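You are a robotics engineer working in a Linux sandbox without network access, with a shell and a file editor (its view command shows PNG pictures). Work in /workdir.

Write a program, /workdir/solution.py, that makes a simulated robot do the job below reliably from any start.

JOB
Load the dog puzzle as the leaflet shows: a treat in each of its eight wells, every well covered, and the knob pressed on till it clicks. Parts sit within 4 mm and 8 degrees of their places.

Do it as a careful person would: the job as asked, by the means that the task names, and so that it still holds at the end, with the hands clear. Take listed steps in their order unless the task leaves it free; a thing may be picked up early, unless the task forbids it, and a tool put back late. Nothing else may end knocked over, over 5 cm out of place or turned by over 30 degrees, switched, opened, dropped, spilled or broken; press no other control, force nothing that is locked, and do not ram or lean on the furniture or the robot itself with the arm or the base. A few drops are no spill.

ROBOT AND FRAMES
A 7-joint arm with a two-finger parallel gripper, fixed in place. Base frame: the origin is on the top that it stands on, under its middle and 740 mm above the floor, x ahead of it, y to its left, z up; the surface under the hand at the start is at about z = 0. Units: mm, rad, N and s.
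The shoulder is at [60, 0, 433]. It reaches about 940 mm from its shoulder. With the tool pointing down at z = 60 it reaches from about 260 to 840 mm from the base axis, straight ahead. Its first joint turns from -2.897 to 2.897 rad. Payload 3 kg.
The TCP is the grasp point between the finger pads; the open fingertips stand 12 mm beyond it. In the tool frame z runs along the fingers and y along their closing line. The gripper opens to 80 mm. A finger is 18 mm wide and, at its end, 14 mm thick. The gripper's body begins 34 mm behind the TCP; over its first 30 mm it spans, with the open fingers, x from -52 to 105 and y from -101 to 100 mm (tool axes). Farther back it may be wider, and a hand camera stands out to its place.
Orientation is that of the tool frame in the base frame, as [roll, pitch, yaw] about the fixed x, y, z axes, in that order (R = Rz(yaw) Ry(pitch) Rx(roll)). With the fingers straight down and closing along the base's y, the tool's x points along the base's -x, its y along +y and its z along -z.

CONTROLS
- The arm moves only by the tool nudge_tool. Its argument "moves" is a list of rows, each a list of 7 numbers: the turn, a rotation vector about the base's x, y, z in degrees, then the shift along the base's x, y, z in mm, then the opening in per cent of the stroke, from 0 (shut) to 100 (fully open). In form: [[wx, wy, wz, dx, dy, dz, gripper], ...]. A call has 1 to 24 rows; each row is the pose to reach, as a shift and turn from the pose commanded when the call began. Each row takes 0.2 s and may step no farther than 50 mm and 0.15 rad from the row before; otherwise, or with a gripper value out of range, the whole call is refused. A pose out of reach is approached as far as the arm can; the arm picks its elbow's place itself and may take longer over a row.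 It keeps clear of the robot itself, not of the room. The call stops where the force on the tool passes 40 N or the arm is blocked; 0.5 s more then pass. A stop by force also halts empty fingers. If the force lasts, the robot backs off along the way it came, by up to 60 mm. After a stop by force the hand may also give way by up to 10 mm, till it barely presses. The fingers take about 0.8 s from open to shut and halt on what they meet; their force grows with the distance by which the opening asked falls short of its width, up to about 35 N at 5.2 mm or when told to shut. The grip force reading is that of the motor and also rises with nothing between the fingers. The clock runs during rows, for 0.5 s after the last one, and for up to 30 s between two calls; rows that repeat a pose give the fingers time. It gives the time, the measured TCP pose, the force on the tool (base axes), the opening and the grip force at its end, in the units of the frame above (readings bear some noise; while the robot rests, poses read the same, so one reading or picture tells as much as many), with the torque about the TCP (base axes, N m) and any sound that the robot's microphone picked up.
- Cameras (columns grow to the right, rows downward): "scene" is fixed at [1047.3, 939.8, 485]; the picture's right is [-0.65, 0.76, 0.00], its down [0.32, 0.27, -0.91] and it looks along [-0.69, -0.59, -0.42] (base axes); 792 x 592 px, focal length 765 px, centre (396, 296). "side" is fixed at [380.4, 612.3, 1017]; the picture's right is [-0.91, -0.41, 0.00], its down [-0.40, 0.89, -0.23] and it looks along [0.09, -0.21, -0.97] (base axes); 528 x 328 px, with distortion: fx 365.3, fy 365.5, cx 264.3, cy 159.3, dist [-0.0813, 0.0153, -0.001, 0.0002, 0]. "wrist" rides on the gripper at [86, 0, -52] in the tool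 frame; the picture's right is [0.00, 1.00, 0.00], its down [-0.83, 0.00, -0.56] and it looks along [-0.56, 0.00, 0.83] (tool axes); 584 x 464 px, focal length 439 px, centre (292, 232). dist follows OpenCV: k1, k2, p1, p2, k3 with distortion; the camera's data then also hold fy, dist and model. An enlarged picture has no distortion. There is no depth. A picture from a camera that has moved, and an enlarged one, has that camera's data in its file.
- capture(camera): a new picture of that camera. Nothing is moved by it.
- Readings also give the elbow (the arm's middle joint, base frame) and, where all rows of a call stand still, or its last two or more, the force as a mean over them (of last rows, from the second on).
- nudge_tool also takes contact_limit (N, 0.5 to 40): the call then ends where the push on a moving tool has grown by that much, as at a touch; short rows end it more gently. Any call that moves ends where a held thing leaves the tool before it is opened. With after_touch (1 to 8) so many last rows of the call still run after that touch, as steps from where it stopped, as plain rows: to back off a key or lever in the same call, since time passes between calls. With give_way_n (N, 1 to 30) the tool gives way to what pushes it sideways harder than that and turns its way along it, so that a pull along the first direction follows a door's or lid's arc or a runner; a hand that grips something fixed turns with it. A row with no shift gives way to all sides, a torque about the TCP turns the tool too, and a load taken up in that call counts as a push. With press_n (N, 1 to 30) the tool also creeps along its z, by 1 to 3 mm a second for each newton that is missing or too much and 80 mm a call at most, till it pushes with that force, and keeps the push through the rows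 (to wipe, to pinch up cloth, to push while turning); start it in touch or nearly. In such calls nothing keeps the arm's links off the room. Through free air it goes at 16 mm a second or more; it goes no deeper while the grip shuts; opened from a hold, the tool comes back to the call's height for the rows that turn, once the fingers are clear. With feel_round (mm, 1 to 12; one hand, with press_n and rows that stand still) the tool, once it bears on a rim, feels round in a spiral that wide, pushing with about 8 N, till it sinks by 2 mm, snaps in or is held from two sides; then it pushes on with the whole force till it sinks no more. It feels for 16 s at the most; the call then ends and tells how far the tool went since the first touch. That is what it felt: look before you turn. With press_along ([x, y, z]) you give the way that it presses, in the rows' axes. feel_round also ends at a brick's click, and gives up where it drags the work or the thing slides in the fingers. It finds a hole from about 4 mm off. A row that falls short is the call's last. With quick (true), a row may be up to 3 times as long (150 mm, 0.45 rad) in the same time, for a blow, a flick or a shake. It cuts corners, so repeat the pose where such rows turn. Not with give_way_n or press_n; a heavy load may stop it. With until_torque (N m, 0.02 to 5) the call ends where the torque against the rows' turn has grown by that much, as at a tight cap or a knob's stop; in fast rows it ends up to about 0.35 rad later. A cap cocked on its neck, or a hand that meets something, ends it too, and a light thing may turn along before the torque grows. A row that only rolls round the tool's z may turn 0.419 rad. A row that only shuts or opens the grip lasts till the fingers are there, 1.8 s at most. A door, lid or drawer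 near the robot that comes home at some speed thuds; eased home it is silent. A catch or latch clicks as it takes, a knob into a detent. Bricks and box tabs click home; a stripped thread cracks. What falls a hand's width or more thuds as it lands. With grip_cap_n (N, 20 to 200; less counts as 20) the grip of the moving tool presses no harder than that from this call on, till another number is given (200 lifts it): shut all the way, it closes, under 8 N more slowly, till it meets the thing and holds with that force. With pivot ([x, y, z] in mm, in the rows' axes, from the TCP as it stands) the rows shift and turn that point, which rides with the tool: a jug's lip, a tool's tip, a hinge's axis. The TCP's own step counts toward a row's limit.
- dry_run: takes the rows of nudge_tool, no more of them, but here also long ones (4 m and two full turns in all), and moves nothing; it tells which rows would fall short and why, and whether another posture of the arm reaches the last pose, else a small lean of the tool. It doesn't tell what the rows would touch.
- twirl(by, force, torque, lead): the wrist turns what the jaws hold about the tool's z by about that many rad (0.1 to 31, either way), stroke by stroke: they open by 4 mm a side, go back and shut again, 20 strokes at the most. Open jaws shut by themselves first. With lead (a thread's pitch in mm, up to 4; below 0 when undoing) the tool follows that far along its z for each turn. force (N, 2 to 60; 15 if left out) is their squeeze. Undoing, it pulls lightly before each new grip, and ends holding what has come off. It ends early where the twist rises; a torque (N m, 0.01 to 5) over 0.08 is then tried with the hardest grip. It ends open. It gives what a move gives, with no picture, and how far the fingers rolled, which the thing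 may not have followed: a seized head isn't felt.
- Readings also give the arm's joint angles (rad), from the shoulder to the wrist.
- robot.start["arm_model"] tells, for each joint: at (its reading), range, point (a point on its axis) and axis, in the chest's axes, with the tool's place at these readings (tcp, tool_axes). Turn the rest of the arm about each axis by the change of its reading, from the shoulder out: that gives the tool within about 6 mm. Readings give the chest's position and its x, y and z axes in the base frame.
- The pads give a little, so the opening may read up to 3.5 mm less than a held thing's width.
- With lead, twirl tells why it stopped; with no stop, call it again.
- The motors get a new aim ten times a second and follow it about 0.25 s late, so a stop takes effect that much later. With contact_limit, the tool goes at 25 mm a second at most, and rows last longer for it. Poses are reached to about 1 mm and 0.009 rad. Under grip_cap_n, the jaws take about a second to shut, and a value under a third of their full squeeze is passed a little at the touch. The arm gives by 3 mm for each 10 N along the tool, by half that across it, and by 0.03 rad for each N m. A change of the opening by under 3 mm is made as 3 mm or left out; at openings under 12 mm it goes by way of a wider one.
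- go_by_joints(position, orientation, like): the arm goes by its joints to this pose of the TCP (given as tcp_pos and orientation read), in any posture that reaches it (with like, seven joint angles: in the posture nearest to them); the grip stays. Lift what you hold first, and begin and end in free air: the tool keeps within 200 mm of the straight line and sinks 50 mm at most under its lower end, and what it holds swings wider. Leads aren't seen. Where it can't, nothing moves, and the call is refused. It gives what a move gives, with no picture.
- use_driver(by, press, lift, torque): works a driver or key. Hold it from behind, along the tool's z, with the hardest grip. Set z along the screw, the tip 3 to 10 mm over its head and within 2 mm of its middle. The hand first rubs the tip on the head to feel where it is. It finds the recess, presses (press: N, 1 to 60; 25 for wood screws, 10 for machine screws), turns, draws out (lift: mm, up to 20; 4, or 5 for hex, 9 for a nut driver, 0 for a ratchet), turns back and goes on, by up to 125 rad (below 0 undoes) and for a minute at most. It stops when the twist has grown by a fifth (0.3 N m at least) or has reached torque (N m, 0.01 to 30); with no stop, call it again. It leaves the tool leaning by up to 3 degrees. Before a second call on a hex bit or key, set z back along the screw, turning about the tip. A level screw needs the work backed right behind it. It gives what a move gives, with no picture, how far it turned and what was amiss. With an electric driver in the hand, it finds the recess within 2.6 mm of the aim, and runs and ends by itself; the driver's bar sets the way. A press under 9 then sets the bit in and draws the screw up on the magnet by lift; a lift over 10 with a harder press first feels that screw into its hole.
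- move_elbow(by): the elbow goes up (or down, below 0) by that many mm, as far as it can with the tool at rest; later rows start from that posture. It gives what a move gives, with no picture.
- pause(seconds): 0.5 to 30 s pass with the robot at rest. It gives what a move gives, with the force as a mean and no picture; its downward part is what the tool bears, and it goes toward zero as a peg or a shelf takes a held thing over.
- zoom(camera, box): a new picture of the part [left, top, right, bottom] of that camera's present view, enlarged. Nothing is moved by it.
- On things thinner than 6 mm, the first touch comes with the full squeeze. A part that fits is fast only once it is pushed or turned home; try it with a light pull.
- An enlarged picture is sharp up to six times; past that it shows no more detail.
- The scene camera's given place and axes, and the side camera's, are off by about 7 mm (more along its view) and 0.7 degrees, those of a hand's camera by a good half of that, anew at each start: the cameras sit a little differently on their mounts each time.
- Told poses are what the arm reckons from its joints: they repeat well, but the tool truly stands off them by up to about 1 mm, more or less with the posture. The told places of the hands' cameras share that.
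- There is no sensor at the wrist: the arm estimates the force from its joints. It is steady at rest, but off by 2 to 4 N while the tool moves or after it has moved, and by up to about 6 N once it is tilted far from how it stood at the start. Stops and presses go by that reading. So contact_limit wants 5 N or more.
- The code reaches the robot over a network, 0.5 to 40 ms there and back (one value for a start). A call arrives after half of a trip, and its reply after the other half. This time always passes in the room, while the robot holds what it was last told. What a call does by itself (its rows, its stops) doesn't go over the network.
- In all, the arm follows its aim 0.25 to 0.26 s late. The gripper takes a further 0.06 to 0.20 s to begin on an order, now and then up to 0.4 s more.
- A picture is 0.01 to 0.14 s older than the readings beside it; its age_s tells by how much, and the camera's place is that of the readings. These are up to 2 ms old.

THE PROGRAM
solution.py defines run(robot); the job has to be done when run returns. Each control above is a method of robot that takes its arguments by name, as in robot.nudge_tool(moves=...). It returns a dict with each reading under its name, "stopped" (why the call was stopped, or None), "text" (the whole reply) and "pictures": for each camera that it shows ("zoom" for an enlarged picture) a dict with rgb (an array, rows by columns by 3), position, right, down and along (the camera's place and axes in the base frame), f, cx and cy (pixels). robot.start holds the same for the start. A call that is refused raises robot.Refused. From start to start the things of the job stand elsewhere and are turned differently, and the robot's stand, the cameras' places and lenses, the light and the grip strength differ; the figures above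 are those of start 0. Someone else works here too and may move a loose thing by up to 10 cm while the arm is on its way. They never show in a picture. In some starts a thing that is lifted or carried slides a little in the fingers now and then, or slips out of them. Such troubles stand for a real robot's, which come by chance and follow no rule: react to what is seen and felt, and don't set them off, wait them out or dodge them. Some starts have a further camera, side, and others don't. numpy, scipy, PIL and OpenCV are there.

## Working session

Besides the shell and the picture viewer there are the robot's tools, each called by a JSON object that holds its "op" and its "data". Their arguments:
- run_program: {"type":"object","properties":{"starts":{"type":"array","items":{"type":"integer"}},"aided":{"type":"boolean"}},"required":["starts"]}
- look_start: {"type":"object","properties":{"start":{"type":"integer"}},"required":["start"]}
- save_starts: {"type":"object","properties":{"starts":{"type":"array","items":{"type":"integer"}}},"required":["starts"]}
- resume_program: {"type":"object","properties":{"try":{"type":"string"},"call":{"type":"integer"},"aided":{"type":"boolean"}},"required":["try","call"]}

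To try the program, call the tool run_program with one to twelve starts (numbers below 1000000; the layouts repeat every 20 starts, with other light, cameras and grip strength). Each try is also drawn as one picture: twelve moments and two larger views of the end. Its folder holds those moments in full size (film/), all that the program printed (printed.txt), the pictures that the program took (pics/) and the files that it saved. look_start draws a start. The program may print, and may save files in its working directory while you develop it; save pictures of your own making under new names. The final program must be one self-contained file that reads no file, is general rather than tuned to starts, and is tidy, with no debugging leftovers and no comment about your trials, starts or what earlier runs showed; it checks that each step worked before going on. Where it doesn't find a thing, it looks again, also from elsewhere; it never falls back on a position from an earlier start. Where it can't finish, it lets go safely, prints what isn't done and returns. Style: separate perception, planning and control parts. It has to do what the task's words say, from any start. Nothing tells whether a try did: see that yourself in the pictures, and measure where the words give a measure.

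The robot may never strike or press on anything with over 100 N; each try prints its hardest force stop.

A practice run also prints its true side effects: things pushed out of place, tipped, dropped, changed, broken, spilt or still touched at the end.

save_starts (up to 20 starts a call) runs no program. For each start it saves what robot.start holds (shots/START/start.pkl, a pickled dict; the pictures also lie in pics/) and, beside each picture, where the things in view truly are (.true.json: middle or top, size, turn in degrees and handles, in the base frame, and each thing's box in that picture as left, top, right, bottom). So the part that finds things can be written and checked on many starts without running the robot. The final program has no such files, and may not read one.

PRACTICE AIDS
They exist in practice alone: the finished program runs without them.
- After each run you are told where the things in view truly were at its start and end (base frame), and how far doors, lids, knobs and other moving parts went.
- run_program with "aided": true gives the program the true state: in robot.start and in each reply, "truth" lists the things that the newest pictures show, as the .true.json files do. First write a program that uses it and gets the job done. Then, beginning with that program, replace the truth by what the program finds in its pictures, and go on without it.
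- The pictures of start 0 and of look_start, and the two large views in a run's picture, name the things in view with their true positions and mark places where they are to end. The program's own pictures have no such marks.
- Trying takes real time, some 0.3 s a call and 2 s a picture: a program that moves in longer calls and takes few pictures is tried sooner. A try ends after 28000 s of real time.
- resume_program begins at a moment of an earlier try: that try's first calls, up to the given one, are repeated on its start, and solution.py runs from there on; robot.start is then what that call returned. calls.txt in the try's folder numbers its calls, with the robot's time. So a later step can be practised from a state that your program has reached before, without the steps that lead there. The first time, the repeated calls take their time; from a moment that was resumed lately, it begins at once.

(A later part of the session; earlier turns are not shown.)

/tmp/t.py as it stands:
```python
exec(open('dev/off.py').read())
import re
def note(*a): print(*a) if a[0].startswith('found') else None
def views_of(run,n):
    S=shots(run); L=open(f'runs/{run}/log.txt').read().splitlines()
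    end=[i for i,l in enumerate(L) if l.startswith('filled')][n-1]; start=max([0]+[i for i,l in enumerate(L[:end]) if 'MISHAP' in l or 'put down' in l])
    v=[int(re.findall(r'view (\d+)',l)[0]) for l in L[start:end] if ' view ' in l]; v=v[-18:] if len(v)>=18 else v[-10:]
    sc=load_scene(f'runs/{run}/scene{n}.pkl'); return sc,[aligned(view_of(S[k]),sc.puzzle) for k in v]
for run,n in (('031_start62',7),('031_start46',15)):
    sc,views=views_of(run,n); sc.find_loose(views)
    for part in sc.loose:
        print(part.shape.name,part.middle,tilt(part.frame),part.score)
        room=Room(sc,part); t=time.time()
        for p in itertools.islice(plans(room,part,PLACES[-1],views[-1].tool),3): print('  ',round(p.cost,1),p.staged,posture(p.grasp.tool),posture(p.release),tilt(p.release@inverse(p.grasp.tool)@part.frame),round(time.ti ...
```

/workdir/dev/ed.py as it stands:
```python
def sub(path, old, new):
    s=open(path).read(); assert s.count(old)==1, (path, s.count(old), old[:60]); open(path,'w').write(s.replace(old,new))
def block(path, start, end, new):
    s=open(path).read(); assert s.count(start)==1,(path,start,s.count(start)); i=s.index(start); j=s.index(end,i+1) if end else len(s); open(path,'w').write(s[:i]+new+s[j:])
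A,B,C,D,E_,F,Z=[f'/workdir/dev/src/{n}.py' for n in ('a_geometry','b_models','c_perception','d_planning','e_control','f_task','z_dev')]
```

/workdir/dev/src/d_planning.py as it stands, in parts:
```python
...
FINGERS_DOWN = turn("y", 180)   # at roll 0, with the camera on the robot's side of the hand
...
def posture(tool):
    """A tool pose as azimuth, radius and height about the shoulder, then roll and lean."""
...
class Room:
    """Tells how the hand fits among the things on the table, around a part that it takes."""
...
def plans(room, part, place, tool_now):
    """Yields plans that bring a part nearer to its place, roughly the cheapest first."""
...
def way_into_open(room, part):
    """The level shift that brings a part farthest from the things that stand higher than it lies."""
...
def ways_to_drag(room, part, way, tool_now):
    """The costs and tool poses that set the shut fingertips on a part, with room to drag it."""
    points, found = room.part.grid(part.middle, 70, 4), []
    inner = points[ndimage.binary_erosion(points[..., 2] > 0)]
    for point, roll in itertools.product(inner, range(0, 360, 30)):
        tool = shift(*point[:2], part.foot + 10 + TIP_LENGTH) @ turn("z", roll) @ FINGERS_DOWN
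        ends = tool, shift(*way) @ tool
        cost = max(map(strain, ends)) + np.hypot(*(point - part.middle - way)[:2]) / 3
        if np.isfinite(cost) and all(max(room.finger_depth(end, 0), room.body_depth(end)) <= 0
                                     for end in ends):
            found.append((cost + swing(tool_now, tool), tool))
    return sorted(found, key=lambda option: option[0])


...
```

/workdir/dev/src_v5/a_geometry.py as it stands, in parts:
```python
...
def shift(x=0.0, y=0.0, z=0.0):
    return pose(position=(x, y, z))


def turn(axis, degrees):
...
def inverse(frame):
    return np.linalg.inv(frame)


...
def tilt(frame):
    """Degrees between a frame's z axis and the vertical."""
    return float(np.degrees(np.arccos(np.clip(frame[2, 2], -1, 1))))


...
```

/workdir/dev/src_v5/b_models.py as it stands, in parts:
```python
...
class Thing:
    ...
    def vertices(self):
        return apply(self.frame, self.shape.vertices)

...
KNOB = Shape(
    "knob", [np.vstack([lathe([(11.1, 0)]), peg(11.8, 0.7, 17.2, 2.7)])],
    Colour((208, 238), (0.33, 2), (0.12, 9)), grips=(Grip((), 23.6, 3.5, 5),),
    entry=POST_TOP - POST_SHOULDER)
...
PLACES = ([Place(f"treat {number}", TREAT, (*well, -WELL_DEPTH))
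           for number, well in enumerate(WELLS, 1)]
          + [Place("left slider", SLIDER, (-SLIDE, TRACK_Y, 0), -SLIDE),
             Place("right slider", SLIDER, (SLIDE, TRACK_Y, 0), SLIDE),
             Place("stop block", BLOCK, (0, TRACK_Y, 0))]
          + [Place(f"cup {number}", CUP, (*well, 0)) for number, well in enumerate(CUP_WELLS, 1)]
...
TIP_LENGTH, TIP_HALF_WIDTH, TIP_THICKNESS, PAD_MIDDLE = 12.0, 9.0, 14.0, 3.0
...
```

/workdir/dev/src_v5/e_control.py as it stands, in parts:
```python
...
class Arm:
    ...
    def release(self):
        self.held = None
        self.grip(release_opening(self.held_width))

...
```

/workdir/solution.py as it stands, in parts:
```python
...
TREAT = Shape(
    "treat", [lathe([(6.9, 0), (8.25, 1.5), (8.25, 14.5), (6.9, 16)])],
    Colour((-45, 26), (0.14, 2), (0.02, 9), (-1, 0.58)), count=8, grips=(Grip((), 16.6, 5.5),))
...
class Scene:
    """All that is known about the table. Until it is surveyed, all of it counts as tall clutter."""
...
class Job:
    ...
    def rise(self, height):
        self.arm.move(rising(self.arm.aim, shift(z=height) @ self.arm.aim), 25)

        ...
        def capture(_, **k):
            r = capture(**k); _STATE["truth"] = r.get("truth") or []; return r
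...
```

```bash
cd /workdir; cat > /tmp/e1.py <<'EOF'
exec(open('/workdir/dev/ed.py').read())
sub(D,'''    for point, roll in itertools.product(inner, range(0, 360, 30)):
        tool = shift(*point[:2], part.foot + 10 + TIP_LENGTH) @ turn("z", roll) @ FINGERS_DOWN
''','''    lowest = part.vertices[:, 2].max() if part.shape.stubby else part.foot + 10
    for point, roll in itertools.product(inner, range(0, 360, 30)):
        tool = shift(*point[:2], lowest + TIP_LENGTH) @ turn("z", roll) @ FINGERS_DOWN
''')
EOF
python3 /tmp/e1.py; cat >> /tmp/t.py <<'EOF'
        way=way_into_open(room,part); print('way',way,[(round(c,1),t[:3,3]) for c,t in ways_to_drag(room,part,way,views[-1].tool)[:2]])
        moved_=Thing(KNOB,shift(*way)@part.frame); sc.loose=[moved_]; room=Room(sc,moved_)
        for p in itertools.islice(plans(room,moved_,PLACES[-1],views[-1].tool),3): print('  >',round(p.cost,1),p.staged,posture(p.grasp.tool),posture(p.release),tilt(p.release@inverse(p.grasp.tool)@part.frame),round(time.time()-t))
        break
EOF
python3 /tmp/t.py; grep -n "capture\|nudge" runs/031_start62/calls.txt | awk -F'[ \t]+' '{print}' | grep -n " 80[0-9]\.\| 79[89]\." | cut -c1-200 | head; head -3 runs/031_start62/calls.txt | cut -c1-200
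```

```text
found knob [506. 292.  45.] t5 0.78; [213. -20.   8.] t3 0.20; 
knob [505.7 291.9  45.3] 180.0 0.7785898360816368
way [37.  15.3  0. ] [(np.float64(10.9), array([511.7, 297.9,  65.9])), (np.float64(11.1), array([511.7, 297.9,  65.9]))]
  > 60.1 True [ 32.3 571.9  49.2  80.2  25.6  -4.4] [ 65.5 479.7  23.1  -5.5   4.8  49.8] 104.0 4
  > 60.9 True [ 32.4 571.4  49.2  57.6  22.  -13.9] [ 65.5 479.7  23.   -5.5   4.8  49.8] 104.0 4
  > 61.1 True [ 32.3 571.9  49.2  80.2  25.6  -4.4] [ 65.5 479.7  23.1  -5.5   4.8  49.8] 104.0 4
found knob [ 305. -135.   15.] t26 0.24; [ 247. -168.   12.] t76 0.23; TUMBLEDTUMBLEDTUMBLED
found knob [430. 143.  54.] t0 0.94; [ 258. -203.    6.] t3 0.23; 
knob [430.3 143.2  54.5] 0.0 0.9355573478114506
   0.3 False [ 21.1 397.   61.4 113.9   0.    0. ] [ 15.4 374.7  62.3 106.1   0.5  -0.4] 0.6311244589400948 1
   0.5 False [ 21.1 397.   61.4 113.9   0.    0. ] [ 15.4 374.7  62.3  91.1   0.5  -0.4] 0.6311244589400948 1
   0.5 False [ 21.1 397.   61.4  98.9   0.    0. ] [ 15.4 374.7  62.3 106.1   0.5  -0.4] 0.6311244589400948 1
way [37.  15.3  0. ] [(np.float64(10.9), array([436.3, 149.2,  75.1])), (np.float64(11.0), array([436.3, 149.2,  75.1]))]
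  > 0.5 False [ 21.3 437.   61.4 143.7   0.    0. ] [ 15.4 374.7  62.3 151.1   0.5  -0.4] 0.6311244589400948 2
  > 0.8 False [ 21.3 437.   61.4 143.7   0.    0. ] [ 15.4 374.7  62.3 106.1   0.5  -0.4] 0.6311244589400948 2
  > 0.8 False [ 21.3 437.   62.9 113.7   0.    0. ] [ 15.4 374.7  63.8 106.1   0.5  -0.4] 0.6311244589400948 2
496:629:629 798.0 s nudge_tool
497:631:631 800.0 s nudge_tool
498:632:632 802.7 s nudge_tool
499:633:633 804.2 s nudge_tool
500:634:634 807.7 s nudge_tool
501:635:635 807.8 s capture
502:636:636 809.3 s nudge_tool
503:637:637 809.3 s capture
1 3.3 s nudge_tool
2 3.3 s capture
3 4.9 s nudge_tool
```

```bash
cd /workdir; cat dev/build.py; cat > dev/src/z_resume.py <<'EOF'


_take_stock = Scene.take_stock
def _stock(self, views, close):
    self.filled |= {p for p in PLACES if p.shape is TREAT}
    _take_stock(self, views, close)
Scene.take_stock = _stock
EOF
python3 dev/build.py; cat dev/src/z_resume.py >> solution.py; grep -n "DROP knob" -B3 runs/031_start46/log.txt | cut -c1-80; grep " 175[0-9]\.\| 1760\." runs/031_start46/calls.txt
```

```text
import sys
src=''.join(open(f'/workdir/dev/src/{n}.py').read() for n in ('a_geometry','b_models','c_perception','d_planning','e_control','f_task'))
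if 'final' in sys.argv: src=''.join(l for l in src.splitlines(True) if not l.rstrip().endswith('#dev'))
else: src+=open('/workdir/dev/src/z_dev.py').read()
if 'drop' in sys.argv: src+=open('/workdir/dev/src/z_drop.py').read()
compile(src,'solution.py','exec'); open('/workdir/solution.py','w').write(src); print(src.count('\n'),'lines')
2045 lines
1422-  mv t1752 [400.5 356.8  23. ] e[ 0.3 -0.4  0.4] 0.1 F[-0.7, -1.6, -0.2] w2
1423-  mv t1753 [400.5 356.8  23. ] e[ 0.3 -0.4  0.4] 0.1 F[-0.7, -1.5, -0.2] w2
1424-  mv t1755 [400.5 356.8 113. ] e[-0.2 -0.3 -0.2] 0.2 F[-0.7, -0.8, -2.6] w2
1425:DROP knob [421.  99. 123.] 
1082 1750.1 s nudge_tool
1083 1751.6 s nudge_tool
1084 1753.1 s nudge_tool
1085 1753.4 s dry_run
1086 1755.2 s nudge_tool
1087 1758.6 s nudge_tool
1088 1760.1 s nudge_tool
```

{"op": "resume_program", "data": {"try": "031_start62", "call": 633}}

```text
start 62: the program crashed; ended at 804 s after 0 calls; force stops 0; side effects: none; picture: runs/032_start62/film.png
truly, at the start (base frame, mm): dog puzzle base middle [460.0, 305.0, 34.0], turned 180.0 degrees; meaty dog treat middle [692.0, 143.0, 8.0], turned -167.0 degrees; meaty dog treat middle [539.0, 436.0, 16.0], turned -54.0 degrees; meaty dog treat middle [636.0, 392.0, 16.0], turned -67.0 degrees; meaty dog treat middle [686.0, 436.0, 16.0], turned -55.0 degrees; meaty dog treat middle [655.0, 274.0, 16.0], turned -78.0 degrees; meaty dog treat middle [763.0, 284.0, 8.0], turned -102.0 degrees; meaty dog treat middle [626.0, 210.0, 16.0], turned 163.0 degrees; meaty dog treat middle [650.0, 428.0, 16.0], turned -1.0 degrees; sliding cover middle [776.0, 448.0, 14.0], turned -180.0 degrees; sliding cover middle [590.0, 458.0, 22.0], turned 180.0 degrees; stop block middle [511.0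, 516.0, 23.0], turned 46.0 degrees; hiding cup middle [250.0, 220.0, 30.0], turned 180.0 degrees; hiding cup middle [250.0, 300.0, 30.0], turned 180.0 degrees; hiding cup middle [250.0, 380.0, 30.0], turned 180.0 degrees; swivel bone middle [278.0, 477.0, 15.0], turned 24.0 degrees
truly, at the end (base frame, mm): dog puzzle base middle [460.0, 305.0, 34.0], turned 180.0 degrees; meaty dog treat middle [424.0, 239.0, 22.0], turned -134.0 degrees; meaty dog treat middle [393.0, 297.0, 22.0], turned -50.0 degrees; meaty dog treat middle [461.0, 364.0, 22.0], turned -54.0 degrees; meaty dog treat middle [513.0, 367.0, 22.0], turned -42.0 degrees; meaty dog treat middle [407.0, 365.0, 22.0], turned -57.0 degrees; meaty dog treat middle [562.0, 265.0, 22.0], turned -106.0 degrees; meaty dog treat middle [363.0, 239.0, 22.0], turned 172.0 degrees; meaty dog treat middle [487.0, 265.0, 22.0], turned -3.0 degrees; sliding cover middle [407.0, 365.0, 48.0], turned 180.0 degrees; sliding cover middle [513.0, 365.0, 48.0], turned 179.0 degrees; stop block middle [461.0, 364.0, 50.0], turned 0.0 degrees; hiding cup middle [423.0, 239.0, 56.0], turned 166.0 degrees; hiding cup middle [362.0, 239.0, 56.0], turned 167.0 degrees; hiding cup middle [393.0, 297.0, 56.0], turned 151.0 degrees; swivel bone middle [524.0, 265.0, 41.0], turned 0.0 degrees
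Traceback (most recent call last):
  File "solution.py", line 2041, in run
    _run(robot)
    ~~~~^^^^^^^
  File "solution.py", line 1999, in run
    job.load()
    ~~~~~~~~^^
  File "solution.py", line 1964, in load
    self.find_table()
    ~~~~~~~~~~~~~~~^^
  File "solution.py", line 1683, in find_table
    views = [View(self.robot.start["pictures"]["scene"], camera)]
                  ~~~~~~~~~~~~~~~~~~~~~~~~~~~~^^^^^^^^^
KeyError: 'scene'
```

```bash
cd /workdir; cat >> dev/src/z_resume.py <<'EOF'
_find_table = Job.find_table
def _table(self):
    self.robot.start.setdefault("pictures", {}).update(self.robot.capture(camera="scene")["pictures"])
    self.arm.opening = self.arm.width; self.rise(80)
    _find_table(self)
Job.find_table = _table
EOF
python3 dev/build.py; cat dev/src/z_resume.py >> solution.py
```

```text
2045 lines
```

{"op": "resume_program", "data": {"try": "031_start62", "call": 633}}

```text
start 62: the program ran to its end; ended at 1687 s after 559 calls; force stops 0; side effects: none; picture: runs/033_start62/film.png
truly, at the start (base frame, mm): dog puzzle base middle [460.0, 305.0, 34.0], turned 180.0 degrees; meaty dog treat middle [692.0, 143.0, 8.0], turned -167.0 degrees; meaty dog treat middle [539.0, 436.0, 16.0], turned -54.0 degrees; meaty dog treat middle [636.0, 392.0, 16.0], turned -67.0 degrees; meaty dog treat middle [686.0, 436.0, 16.0], turned -55.0 degrees; meaty dog treat middle [655.0, 274.0, 16.0], turned -78.0 degrees; meaty dog treat middle [763.0, 284.0, 8.0], turned -102.0 degrees; meaty dog treat middle [626.0, 210.0, 16.0], turned 163.0 degrees; meaty dog treat middle [650.0, 428.0, 16.0], turned -1.0 degrees; sliding cover middle [776.0, 448.0, 14.0], turned -180.0 degrees; sliding cover middle [590.0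, 458.0, 22.0], turned 180.0 degrees; stop block middle [511.0, 516.0, 23.0], turned 46.0 degrees; hiding cup middle [250.0, 220.0, 30.0], turned 180.0 degrees; hiding cup middle [250.0, 300.0, 30.0], turned 180.0 degrees; hiding cup middle [250.0, 380.0, 30.0], turned 180.0 degrees; swivel bone middle [278.0, 477.0, 15.0], turned 24.0 degrees
truly, at the end (base frame, mm): dog puzzle base middle [460.0, 305.0, 34.0], turned 180.0 degrees; sliding cover middle [407.0, 365.0, 48.0], turned 180.0 degrees; sliding cover middle [513.0, 365.0, 48.0], turned 179.0 degrees; stop block middle [461.0, 364.0, 50.0], turned 0.0 degrees; hiding cup middle [423.0, 239.0, 56.0], turned 166.0 degrees; hiding cup middle [362.0, 239.0, 56.0], turned 167.0 degrees; hiding cup middle [393.0, 297.0, 56.0], turned 151.0 degrees; swivel bone middle [524.0, 265.0, 41.0], turned 0.0 degrees; post knob middle [507.0, 293.0, 42.0], turned -134.0 degrees; prep board middle [460.0, 340.0, 4.0], turned -180.0 degrees; dog puzzle leaflet middle [417.0, 29.0, 133.0], turned 177.0 degrees
Looking again: no slider was found.
Looking again: the puzzle was not found.
Looking again: the puzzle has moved.
Looking again: the puzzle has moved.
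Looking again: the puzzle has moved.
Looking again: the puzzle has moved.
Looking again: the puzzle has moved.
Looking again: the puzzle has moved.
Looking again: the puzzle has moved.
Looking again: the puzzle has moved.
Looking again: the puzzle has moved.
Looking again: there was no room to take the slider.
Looking again: the puzzle has moved.
Stopping: the left slider failed too often.
Not done: left slider, right slider, stop block, cup 1, cup 2, cup 3, bone, knob
```

```bash
cd /workdir; rm dev/src/z_resume.py; sed -i 's/^_DROPS = .*/_DROPS = {"treat": 0, "slider": 0, "stop block": 0, "cup": 0, "bone": 0, "knob": 2}/' dev/src/z_drop.py; python3 dev/build.py drop; cat dev/sum.py
```

```text
2088 lines
import sys,glob,re,os
for d in sorted(glob.glob(f'/workdir/runs/{sys.argv[1]}_*')):
    if not os.path.exists(d+'/log.txt'): continue
    L=open(d+'/log.txt').read().splitlines()
    t=[m for l in L for m in re.findall(r'mv t(\d+)',l)]
    print('==',os.path.basename(d),'t',t[-1] if t else 0,'staged',sum('put down' in l for l in L),'SLID',sum('SLID' in l for l in L),'|',open(d+'/printed.txt').read().strip().splitlines()[-1][:150])
    for i,l in enumerate(L):
        if 'MISHAP' in l or 'Traceback' in l or ('STOP' in l and 'changed by as much' not in l): print('   ',i+1,re.sub(r'.*STOP','STOP',l)[:130])
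```

{"op": "run_program", "data": {"starts": [62,46,65,67,58,54], "aided": true}}

```text
start 62: the program ran to its end; ended at 1282 s after 933 calls; force stops 0; side effects: w post knob on the floor; picture: runs/034_start62/film.png
truly, at the start (base frame, mm): dog puzzle base middle [460.0, 305.0, 34.0], turned 180.0 degrees; meaty dog treat middle [692.0, 143.0, 8.0], turned -167.0 degrees; meaty dog treat middle [539.0, 436.0, 16.0], turned -54.0 degrees; meaty dog treat middle [636.0, 392.0, 16.0], turned -67.0 degrees; meaty dog treat middle [686.0, 436.0, 16.0], turned -55.0 degrees; meaty dog treat middle [655.0, 274.0, 16.0], turned -78.0 degrees; meaty dog treat middle [763.0, 284.0, 8.0], turned -102.0 degrees; meaty dog treat middle [626.0, 210.0, 16.0], turned 163.0 degrees; meaty dog treat middle [650.0, 428.0, 16.0], turned -1.0 degrees; sliding cover middle [776.0, 448.0, 14.0], turned -180.0 degrees; sliding cover middle [590.0, 458.0, 22.0], turned 180.0 degrees; stop block middle [511.0, 516.0, 23.0], turned 46.0 degrees; hiding cup middle [250.0, 220.0, 30.0], turned 180.0 degrees; hiding cup middle [250.0, 300.0, 30.0], turned 180.0 degrees; hiding cup middle [250.0, 380.0, 30.0], turned 180.0 degrees; swivel bone middle [278.0, 477.0, 15.0], turned 24.0 degrees
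truly, at the end (base frame, mm): dog puzzle base middle [460.0, 305.0, 34.0], turned 180.0 degrees; meaty dog treat middle [561.0, 265.0, 22.0], turned 164.0 degrees; meaty dog treat middle [363.0, 239.0, 22.0], turned -52.0 degrees; meaty dog treat middle [424.0, 239.0, 22.0], turned -70.0 degrees; meaty dog treat middle [487.0, 265.0, 22.0], turned -62.0 degrees; meaty dog treat middle [408.0, 365.0, 22.0], turned -62.0 degrees; meaty dog treat middle [394.0, 297.0, 22.0], turned -91.0 degrees; meaty dog treat middle [459.0, 365.0, 22.0], turned -172.0 degrees; meaty dog treat middle [513.0, 365.0, 22.0], turned -2.0 degrees; sliding cover middle [407.0, 365.0, 48.0], turned 180.0 degrees; sliding cover middle [513.0, 365.0, 48.0], turned 180.0 degrees; stop block middle [460.0, 365.0, 50.0], turned 0.0 degrees; hiding cup middle [425.0, 240.0, 56.0], turned 163.0 degrees; hiding cup middle [363.0, 239.0, 56.0], turned 165.0 degrees; hiding cup middle [394.0, 298.0, 56.0], turned 154.0 degrees; swivel bone middle [524.0, 265.0, 41.0], turned 0.0 degrees
Looking again: the knob slipped out.
Looking again: no knob was found.
Looking again: no knob was found.
Looking again: no knob was found.
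Looking again: no knob was found.
Looking again: no knob was found.
Looking again: no knob was found.
Looking again: no knob was found.
Looking again: no knob was found.
Looking again: no knob was found.
Looking again: no knob was found.
Looking again: no knob was found.
Stopping: the knob failed too often.
Not done: knob

start 46: the program ran to its end; ended at 1072 s after 835 calls; force stops 0; side effects: none; picture: runs/034_start46/film.png
truly, at the start (base frame, mm): dog puzzle base middle [458.0, 166.0, 33.0], turned 93.0 degrees; meaty dog treat middle [692.0, 109.0, 16.0], turned 55.0 degrees; meaty dog treat middle [708.0, 388.0, 16.0], turned 19.0 degrees; meaty dog treat middle [746.0, 221.0, 8.0], turned -161.0 degrees; meaty dog treat middle [699.0, 156.0, 16.0], turned -138.0 degrees; meaty dog treat middle [689.0, 38.0, 8.0], turned 152.0 degrees; meaty dog treat middle [653.0, 382.0, 16.0], turned 148.0 degrees; meaty dog treat middle [793.0, 276.0, 8.0], turned -125.0 degrees; meaty dog treat middle [692.0, 196.0, 16.0], turned 179.0 degrees; sliding cover middle [798.0, 376.0, 14.0], turned 160.0 degrees; sliding cover middle [612.0, 127.0, 22.0], turned 80.0 degrees; stop block middle [479.0, 365.0, 24.0], turned -143.0 degrees; hiding cup middle [268.0, 135.0, 30.0], turned -40.0 degrees; hiding cup middle [270.0, 209.0, 30.0], turned -9.0 degrees; hiding cup middle [250.0, 280.0, 30.0], turned -180.0 degrees; swivel bone middle [286.0, 377.0, 15.0], turned -5.0 degrees
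truly, at the end (base frame, mm): dog puzzle base middle [458.0, 166.0, 33.0], turned 93.0 degrees; meaty dog treat middle [388.0, 260.0, 22.0], turned 84.0 degrees; meaty dog treat middle [419.0, 138.0, 21.0], turned 9.0 degrees; meaty dog treat middle [423.0, 63.0, 20.0], turned 152.0 degrees; meaty dog treat middle [391.0, 199.0, 21.0], turned -124.0 degrees; meaty dog treat middle [521.0, 116.0, 20.0], turned 168.0 degrees; meaty dog treat middle [518.0, 170.0, 21.0], turned 138.0 degrees; meaty dog treat middle [447.0, 232.0, 22.0], turned -76.0 degrees; meaty dog treat middle [516.0, 222.0, 22.0], turned -169.0 degrees; sliding cover middle [516.0, 222.0, 47.0], turned 93.0 degrees; sliding cover middle [521.0, 116.0, 46.0], turned 93.0 degrees; stop block middle [519.0, 168.0, 49.0], turned -87.0 degrees; hiding cup middle [391.0, 199.0, 55.0], turned -38.0 degrees; hiding cup middle [447.0, 232.0, 56.0], turned -23.0 degrees; hiding cup middle [388.0, 259.0, 56.0], turned 167.0 degrees; swivel bone middle [422.0, 101.0, 39.0], turned -87.0 degrees
Looking again: the knob slipped out.
Looking again: there was no room to take the knob.
Looking again: the knob slipped out.
The puzzle is loaded.

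start 65: the program ran to its end; ended at 876 s after 676 calls; force stops 0; side effects: none; picture: runs/034_start65/film.png
truly, at the start (base frame, mm): dog puzzle base middle [401.0, 166.0, 34.0], turned 85.0 degrees; meaty dog treat middle [708.0, 189.0, 8.0], turned 168.0 degrees; meaty dog treat middle [648.0, 131.0, 16.0], turned 114.0 degrees; meaty dog treat middle [626.0, 47.0, 8.0], turned 53.0 degrees; meaty dog treat middle [626.0, 94.0, 16.0], turned 22.0 degrees; meaty dog treat middle [716.0, 274.0, 8.0], turned 98.0 degrees; meaty dog treat middle [538.0, 61.0, 9.0], turned 163.0 degrees; meaty dog treat middle [586.0, 89.0, 16.0], turned 73.0 degrees; meaty dog treat middle [708.0, 337.0, 8.0], turned -122.0 degrees; sliding cover middle [559.0, 279.0, 22.0], turned 86.0 degrees; sliding cover middle [540.0, 358.0, 22.0], turned -180.0 degrees; stop block middle [450.0, 362.0, 24.0], turned -180.0 degrees; hiding cup middle [222.0, 106.0, 30.0], turned -30.0 degrees; hiding cup middle [200.0, 200.0, 30.0], turned -180.0 degrees; hiding cup middle [200.0, 280.0, 30.0], turned -180.0 degrees; swivel bone middle [263.0, 384.0, 15.0], turned -148.0 degrees
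truly, at the end (base frame, mm): dog puzzle base middle [401.0, 166.0, 34.0], turned 85.0 degrees; meaty dog treat middle [337.0, 207.0, 22.0], turned -177.0 degrees; meaty dog treat middle [466.0, 212.0, 22.0], turned 135.0 degrees; meaty dog treat middle [359.0, 143.0, 22.0], turned 75.0 degrees; meaty dog treat middle [461.0, 161.0, 22.0], turned 33.0 degrees; meaty dog treat middle [397.0, 232.0, 22.0], turned 157.0 degrees; meaty dog treat middle [342.0, 268.0, 22.0], turned 145.0 degrees; meaty dog treat middle [456.0, 108.0, 22.0], turned 81.0 degrees; meaty dog treat middle [353.0, 69.0, 22.0], turned -143.0 degrees; sliding cover middle [465.0, 214.0, 48.0], turned 85.0 degrees; sliding cover middle [456.0, 108.0, 47.0], turned 85.0 degrees; stop block middle [460.0, 161.0, 50.0], turned -95.0 degrees; hiding cup middle [398.0, 233.0, 56.0], turned -37.0 degrees; hiding cup middle [343.0, 268.0, 56.0], turned 161.0 degrees; hiding cup middle [338.0, 207.0, 56.0], turned 147.0 degrees; swivel bone middle [356.0, 106.0, 41.0], turned 85.0 degrees
Looking again: the knob slipped out.
Looking again: the knob slipped out.
The puzzle is loaded.

start 67: the program ran to its end; ended at 702 s after 563 calls; force stops 0; side effects: none; picture: runs/034_start67/film.png
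truly, at the start (base frame, mm): dog puzzle base middle [355.0, 490.0, 34.0], turned 90.0 degrees; meaty dog treat middle [236.0, 255.0, 16.0], turned -122.0 degrees; meaty dog treat middle [457.0, 326.0, 16.0], turned 85.0 degrees; meaty dog treat middle [193.0, 209.0, 8.0], turned 87.0 degrees; meaty dog treat middle [358.0, 177.0, 8.0], turned 86.0 degrees; meaty dog treat middle [475.0, 292.0, 16.0], turned -1.0 degrees; meaty dog treat middle [202.0, 168.0, 8.0], turned -20.0 degrees; meaty dog treat middle [350.0, 323.0, 16.0], turned 26.0 degrees; meaty dog treat middle [304.0, 195.0, 8.0], turned 149.0 degrees; sliding cover middle [483.0, 209.0, 19.0], turned -133.0 degrees; sliding cover middle [532.0, 383.0, 22.0], turned -164.0 degrees; stop block middle [544.0, 476.0, 24.0], turned 146.0 degrees; hiding cup middle [270.0, 700.0, 30.0], turned 90.0 degrees; hiding cup middle [350.0, 700.0, 30.0], turned 90.0 degrees; hiding cup middle [437.0, 720.0, 30.0], turned -40.0 degrees; swivel bone middle [515.0, 650.0, 15.0], turned 90.0 degrees
truly, at the end (base frame, mm): dog puzzle base middle [355.0, 490.0, 34.0], turned 90.0 degrees; meaty dog treat middle [315.0, 389.0, 22.0], turned -150.0 degrees; meaty dog treat middle [415.0, 437.0, 22.0], turned 99.0 degrees; meaty dog treat middle [289.0, 587.0, 22.0], turned 104.0 degrees; meaty dog treat middle [347.0, 557.0, 22.0], turned 55.0 degrees; meaty dog treat middle [315.0, 463.0, 22.0], turned 13.0 degrees; meaty dog treat middle [290.0, 526.0, 22.0], turned -4.0 degrees; meaty dog treat middle [415.0, 490.0, 22.0], turned 39.0 degrees; meaty dog treat middle [415.0, 543.0, 22.0], turned 142.0 degrees; sliding cover middle [415.0, 543.0, 48.0], turned -90.0 degrees; sliding cover middle [415.0, 437.0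, 48.0], turned -90.0 degrees; stop block middle [416.0, 490.0, 50.0], turned 90.0 degrees; hiding cup middle [290.0, 589.0, 56.0], turned 86.0 degrees; hiding cup middle [289.0, 528.0, 56.0], turned 87.0 degrees; hiding cup middle [348.0, 557.0, 56.0], turned -40.0 degrees; swivel bone middle [314.0, 426.0, 41.0], turned 90.0 degrees
Looking again: the knob slipped out.
Looking again: the knob slipped out.
The puzzle is loaded.

start 58: the program ran to its end; ended at 896 s after 689 calls; force stops 0; side effects: none; picture: runs/034_start58/film.png
truly, at the start (base frame, mm): dog puzzle base middle [460.0, 305.0, 34.0], turned -180.0 degrees; meaty dog treat middle [551.0, 154.0, 8.0], turned 0.0 degrees; meaty dog treat middle [763.0, 343.0, 8.0], turned -8.0 degrees; meaty dog treat middle [697.0, 172.0, 16.0], turned 27.0 degrees; meaty dog treat middle [790.0, 383.0, 8.0], turned 84.0 degrees; meaty dog treat middle [758.0, 188.0, 8.0], turned 49.0 degrees; meaty dog treat middle [693.0, 282.0, 16.0], turned -59.0 degrees; meaty dog treat middle [643.0, 263.0, 16.0], turned -67.0 degrees; meaty dog treat middle [740.0, 404.0, 8.0], turned 92.0 degrees; sliding cover middle [708.0, 461.0, 22.0], turned 127.0 degrees; sliding cover middle [590.0, 458.0, 22.0], turned -180.0 degrees; stop block middle [500.0, 462.0, 24.0], turned -180.0 degrees; hiding cup middle [272.0, 215.0, 30.0], turned 174.0 degrees; hiding cup middle [285.0, 310.0, 30.0], turned 9.0 degrees; hiding cup middle [260.0, 387.0, 30.0], turned 67.0 degrees; swivel bone middle [312.0, 482.0, 15.0], turned -17.0 degrees
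truly, at the end (base frame, mm): dog puzzle base middle [460.0, 305.0, 34.0], turned -180.0 degrees; meaty dog treat middle [487.0, 265.0, 22.0], turned 3.0 degrees; meaty dog treat middle [513.0, 365.0, 22.0], turned 53.0 degrees; meaty dog treat middle [424.0, 239.0, 22.0], turned 84.0 degrees; meaty dog treat middle [561.0, 265.0, 22.0], turned 62.0 degrees; meaty dog treat middle [460.0, 364.0, 22.0], turned -39.0 degrees; meaty dog treat middle [407.0, 365.0, 22.0], turned -43.0 degrees; meaty dog treat middle [363.0, 239.0, 22.0], turned 166.0 degrees; sliding cover middle [513.0, 365.0, 48.0], turned -180.0 degrees; sliding cover middle [407.0, 365.0, 48.0], turned -180.0 degrees; stop block middle [461.0, 364.0, 50.0], turned -180.0 degrees; hiding cup middle [425.0, 239.0, 56.0], turned 157.0 degrees; hiding cup middle [394.0, 297.0, 56.0], turned -8.0 degrees; hiding cup middle [363.0, 240.0, 56.0], turned 37.0 degrees; swivel bone middle [524.0, 265.0, 41.0], turned 1.0 degrees; post knob middle [524.0, 265.0, 58.0], turned -169.0 degrees
Looking again: the knob slipped out.
Looking again: the knob slipped out.
The puzzle is loaded.

start 54: the program ran to its end; ended at 1294 s after 951 calls; force stops 1, the hardest at 40 N; side effects: none; picture: runs/034_start54/film.png
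truly, at the start (base frame, mm): dog puzzle base middle [410.0, 355.0, 34.0], turned -180.0 degrees; meaty dog treat middle [657.0, 292.0, 16.0], turned 96.0 degrees; meaty dog treat middle [584.0, 457.0, 16.0], turned 2.0 degrees; meaty dog treat middle [515.0, 228.0, 16.0], turned 51.0 degrees; meaty dog treat middle [695.0, 417.0, 8.0], turned -87.0 degrees; meaty dog treat middle [663.0, 324.0, 16.0], turned -85.0 degrees; meaty dog treat middle [722.0, 495.0, 8.0], turned -60.0 degrees; meaty dog treat middle [650.0, 211.0, 8.0], turned -130.0 degrees; meaty dog treat middle [708.0, 297.0, 8.0], turned -157.0 degrees; sliding cover middle [583.0, 228.0, 22.0], turned -86.0 degrees; sliding cover middle [629.0, 534.0, 22.0], turned 19.0 degrees; stop block middle [456.0, 555.0, 24.0], turned 80.0 degrees; hiding cup middle [200.0, 270.0, 30.0], turned -180.0 degrees; hiding cup middle [200.0, 350.0, 30.0], turned -180.0 degrees; hiding cup middle [200.0, 430.0, 30.0], turned -180.0 degrees; swivel bone middle [250.0, 515.0, 15.0], turned -180.0 degrees
truly, at the end (base frame, mm): dog puzzle base middle [410.0, 355.0, 34.0], turned -180.0 degrees; meaty dog treat middle [437.0, 315.0, 22.0], turned 93.0 degrees; meaty dog treat middle [410.0, 416.0, 22.0], turned 17.0 degrees; meaty dog treat middle [357.0, 415.0, 22.0], turned 126.0 degrees; meaty dog treat middle [343.0, 347.0, 22.0], turned -67.0 degrees; meaty dog treat middle [463.0, 415.0, 22.0], turned -70.0 degrees; meaty dog treat middle [374.0, 290.0, 22.0], turned -57.0 degrees; meaty dog treat middle [313.0, 289.0, 22.0], turned -171.0 degrees; meaty dog treat middle [511.0, 315.0, 22.0], turned -144.0 degrees; sliding cover middle [357.0, 415.0, 48.0], turned 0.0 degrees; sliding cover middle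 [463.0, 415.0, 48.0], turned 0.0 degrees; stop block middle [410.0, 416.0, 50.0], turned -1.0 degrees; hiding cup middle [374.0, 290.0, 56.0], turned 167.0 degrees; hiding cup middle [313.0, 289.0, 56.0], turned 164.0 degrees; hiding cup middle [344.0, 348.0, 56.0], turned 162.0 degrees; swivel bone middle [474.0, 315.0, 41.0], turned -179.0 degrees
Looking again: the cup has moved.
Looking again: the knob slipped out.
Looking again: there was no room to take the knob.
Looking again: the knob slipped out.
Looking again: there was no room to take the knob.
Looking again: there was no room to take the knob.
Looking again: there was no room to take the knob.
The puzzle is loaded.
```

```bash
cd /workdir; python3 dev/sum.py 034 | grep -v "no knob was found"; grep -n "DROP\|found knob\|^drag\|put down\|^plan knob" runs/034_start54/log.txt | tail -32 | cut -c1-190
```

```text
== 034_start46 t 1072 staged 5 SLID 0 | The puzzle is loaded.
    593 MISHAP the knob slipped out
    637 MISHAP there was no room to take the knob
    718 MISHAP the knob slipped out
== 034_start54 t 1294 staged 3 SLID 0 | The puzzle is loaded.
    523 MISHAP the cup has moved
    671 MISHAP the knob slipped out
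    721 MISHAP there was no room to take the knob
    801 MISHAP the knob slipped out
    875 MISHAP there was no room to take the knob
    939 MISHAP there was no room to take the knob
    1012 STOP stopped in row 9: the force on the tool passed its limit at 40 N (the readings are from after the stop); the c
    1015 MISHAP there was no room to take the knob
== 034_start58 t 896 staged 4 SLID 0 | The puzzle is loaded.
    644 MISHAP the knob slipped out
    698 MISHAP the knob slipped out
== 034_start62 t 1282 staged 0 SLID 1 | Not done: knob
    604 MISHAP the knob slipped out
== 034_start65 t 875 staged 3 SLID 1 | The puzzle is loaded.
    585 MISHAP the knob slipped out
    641 MISHAP the knob slipped out
== 034_start67 t 702 staged 0 SLID 1 | The puzzle is loaded.
    583 MISHAP the knob slipped out
    641 MISHAP the knob slipped out
659:plan knob [392. 539.  17.] cost 0.0/0.1  [ 58. 633.  24.  77.   0.  -0.] [ 37. 520.  65.  72.  -0.   0.] 41.6
663:plan knob [392. 540.  16.] cost 0.0/0.1  [ 58. 633.  23.  77.   0.  -0.] [ 37. 520.  65.  71.  -0.   0.] 41.6
670:DROP knob [468. 353. 108.] 
712:found knob [471. 341.  46.] t92 0.79; [334.  18.   8.] t1 0.19; TUMBLED
715:drag [471. 341.  46.] [28. 28.  0.] [477. 347.  70.]
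782:found knob [481. 363.  44.] t1 0.88; 
784:plan knob [481. 363.  44.] cost 6.8/58.1 staged [ 41. 555.  49.  49.  20. -17.] [ 73. 516.  23.   7.  -6.  50.] 41.5
789:plan knob [482. 364.  43.] cost 6.3/57.3 staged [ 40. 553.  49.  50.  20. -17.] [ 73. 516.  28.   7.  -6.  52.] 41.5
793:plan knob [482. 364.  43.] cost 6.5/57.5 staged [ 40. 553.  49.  50.  20. -17.] [ 73. 517.  28.   7.  -6.  52.] 41.5
800:DROP knob [388. 429. 104.] 
864:found knob [382. 340.  45.] t1 0.83; 
867:plan knob [382. 340.  45.] cost 9.2/90.5 staged [ 46. 474.  53. 156.   6.  13.] [ 73. 518.  30.   7.  -6.  52.] 33.6
871:drag [381. 340.  43.] [28. 28.  0.] [387. 346.  64.]
932:found knob [382. 340.  45.] t1 0.84; 
934:drag [382. 340.  45.] [28. 28.  0.] [388. 346.  65.]
997:found knob [382. 340.  45.] t2 0.84; 
999:plan knob [382. 340.  45.] cost 9.9/88.8 staged [ 46. 474.  52. 156.   8.  18.] [ 73. 516.  29.   7.  -6.  52.] 33.5
1003:plan knob [382. 341.  44.] cost 9.6/88.5 staged [ 46. 475.  52. 156.   8.  18.] [ 73. 517.  29.   7.  -6.  52.] 33.5
1007:drag [381. 340.  43.] [28. 28.  0.] [387. 346.  64.]
1070:found knob [383. 345.  45.] t1 0.84; 
1072:plan knob [383. 345.  45.] cost 8.1/87.1 staged [ 47. 478.  50. 156.   8.  18.] [ 73. 516.  28.   7.  -6.  52.] 41.5
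1076:plan knob [382. 345.  43.] cost 8.4/87.3 staged [ 47. 478.  52. 156.   8.  18.] [ 73. 519.  29.   7.  -6.  52.] 41.5
1080:plan knob [382. 345.  44.] cost 6.0/87.3 staged [ 47. 477.  49. 156.   6.  13.] [ 73. 516.  29.   7.  -6.  52.] 41.5
1096:put down knob [209.4 490.8  21.7] h-142.6 t114.0 sc 0.00 [ 73. 517.  30.   7.  -6.  52.]
1136:found knob [204. 496.  20.] t90 0.86; [354.  -6.   8.] t2 0.19; TUMBLED
1138:plan knob [204. 496.  20.] cost 5.5/30.2 staged [ 74. 511.  23.   5.   2. -26.] [ 73. 512.  24.   7.  -6.  52.] 41.6
1142:plan knob [205. 496.  21.] cost 4.1/29.9 staged [ 74. 511.  24.   7.   3. -26.] [ 73. 512.  25.   7.  -6.  52.] 41.6
1146:plan knob [205. 496.  21.] cost 4.1/29.5 staged [ 74. 512.  23.   7.   3. -26.] [ 73. 512.  25.   7.  -6.  52.] 41.5
1158:put down knob [208.8 488.4  19.5] h-95.7 t14.0 sc 0.00 [ 73. 512.  25.   7.  -6.  52.]
1163:plan knob [209. 491.  16.] cost 0.6/0.6  [ 73. 513.  23.   2.   0.  -0.] [ 37. 519.  65.   7.  -0.   0.] 41.6
1167:plan knob [208. 490.  17.] cost 0.0/0.1  [ 73. 512.  24.   2.   0.  -0.] [ 37. 519.  65.   6.  -0.   0.] 41.6
1171:plan knob [208. 491.  17.] cost 0.0/0.0  [ 73. 513.  24.   2.   0.  -0.] [ 37. 519.  65.   4.  -0.   0.] 41.6
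```

```bash
cd /workdir; cp -r dev/src dev/src_v6; python3 dev/build.py final; awk 'length>100{print FILENAME": "FNR": "length": "$0}' solution.py; python3 - <<'EOF'
import ast,re,collections
s=open('/workdir/solution.py').read(); t=ast.parse(s)
words=collections.Counter(re.findall(r'[A-Za-z_]\w*',s))
for n in ast.walk(t):
    if isinstance(n,(ast.FunctionDef,ast.ClassDef)) and words[n.name]<2: print('unused',n.name)
    if isinstance(n,ast.Name) and isinstance(n.ctx,ast.Store) and words[n.id]<2: print('unused name',n.id,n.lineno)
    if isinstance(n,ast.FunctionDef):
        loads={x.id for x in ast.walk(n) if isinstance(x,ast.Name) and isinstance(x.ctx,ast.Load)}
        for x in ast.walk(n):
            if isinstance(x,ast.Name) and isinstance(x.ctx,ast.Store) and x.id not in loads and x.id!='_': print('unused local',n.name,x.id)
        for a in n.args.args:
            if a.arg not in loads and a.arg!='self': print('unused arg',n.name,a.arg)
top={n.name for n in t.body if isinstance(n,(ast.FunctionDef,ast.ClassDef))}
for n in ast.walk(t):
    if isinstance(n,ast.FunctionDef):
        for x in ast.walk(n):
            if isinstance(x,ast.Name) and isinstance(x.ctx,ast.Store) and x.id in top: print('shadow',n.name,x.id)
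            if isinstance(x,ast.arg) and x.arg in top: print('shadow arg',n.name,x.arg)
EOF
```

```text
1984 lines
solution.py: 522: 102:     return apply(thing.frame, places), normals, np.maximum(((feet - pixels) * normals).sum(axis=1), 0)
solution.py: 661: 102:     puzzle = Thing(PUZZLE, shift(*puzzle.frame[:2, 3], PUZZLE_TOP) @ turn("z", heading(puzzle.frame)))
solution.py: 728: 101:     votes = np.array([cv2.filter2D(colours, -1, footprint_filter(shape, yaw, cell)) for yaw in yaws])
solution.py: 949: 102:                 if (np.minimum(ground.at(part.vertices), part.vertices[:, 2]) > PUZZLE_TOP - 3).any()]
solution.py: 978: 102:         fits = [self.fitted_puzzle(guess, views, (10, 10, 0.5, 0.3, 0.3, 5), 14) for guess in guesses]
solution.py: 1249: 103:         closings = ([(angle + skew, abs(skew) / 2) for angle in grip.headings for skew in (0, -18, 18)]
solution.py: 1307: 101:     """The part in the tool's frame, centred by the fingers and, if they closed fully, squared up."""
solution.py: 1412: 101:     """The level shift that brings a part farthest from the things that stand higher than it lies."""
solution.py: 1444: 101:     return pose(np.column_stack([right, np.cross(along, right), along]), eye) @ inverse(CAMERA_MOUNT)
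solution.py: 1478: 102:     LIGHT_SQUEEZE = 2.8         # asked this much short of a soft part's width, the jaws press lightly
solution.py: 1730: 101:         """Drags a part that the fingers can't get round into the open, under the shut fingertips."""
unused __post_init__
unused on_level
shadow outline_edges run
shadow measure_edges before
shadow ground slab
```

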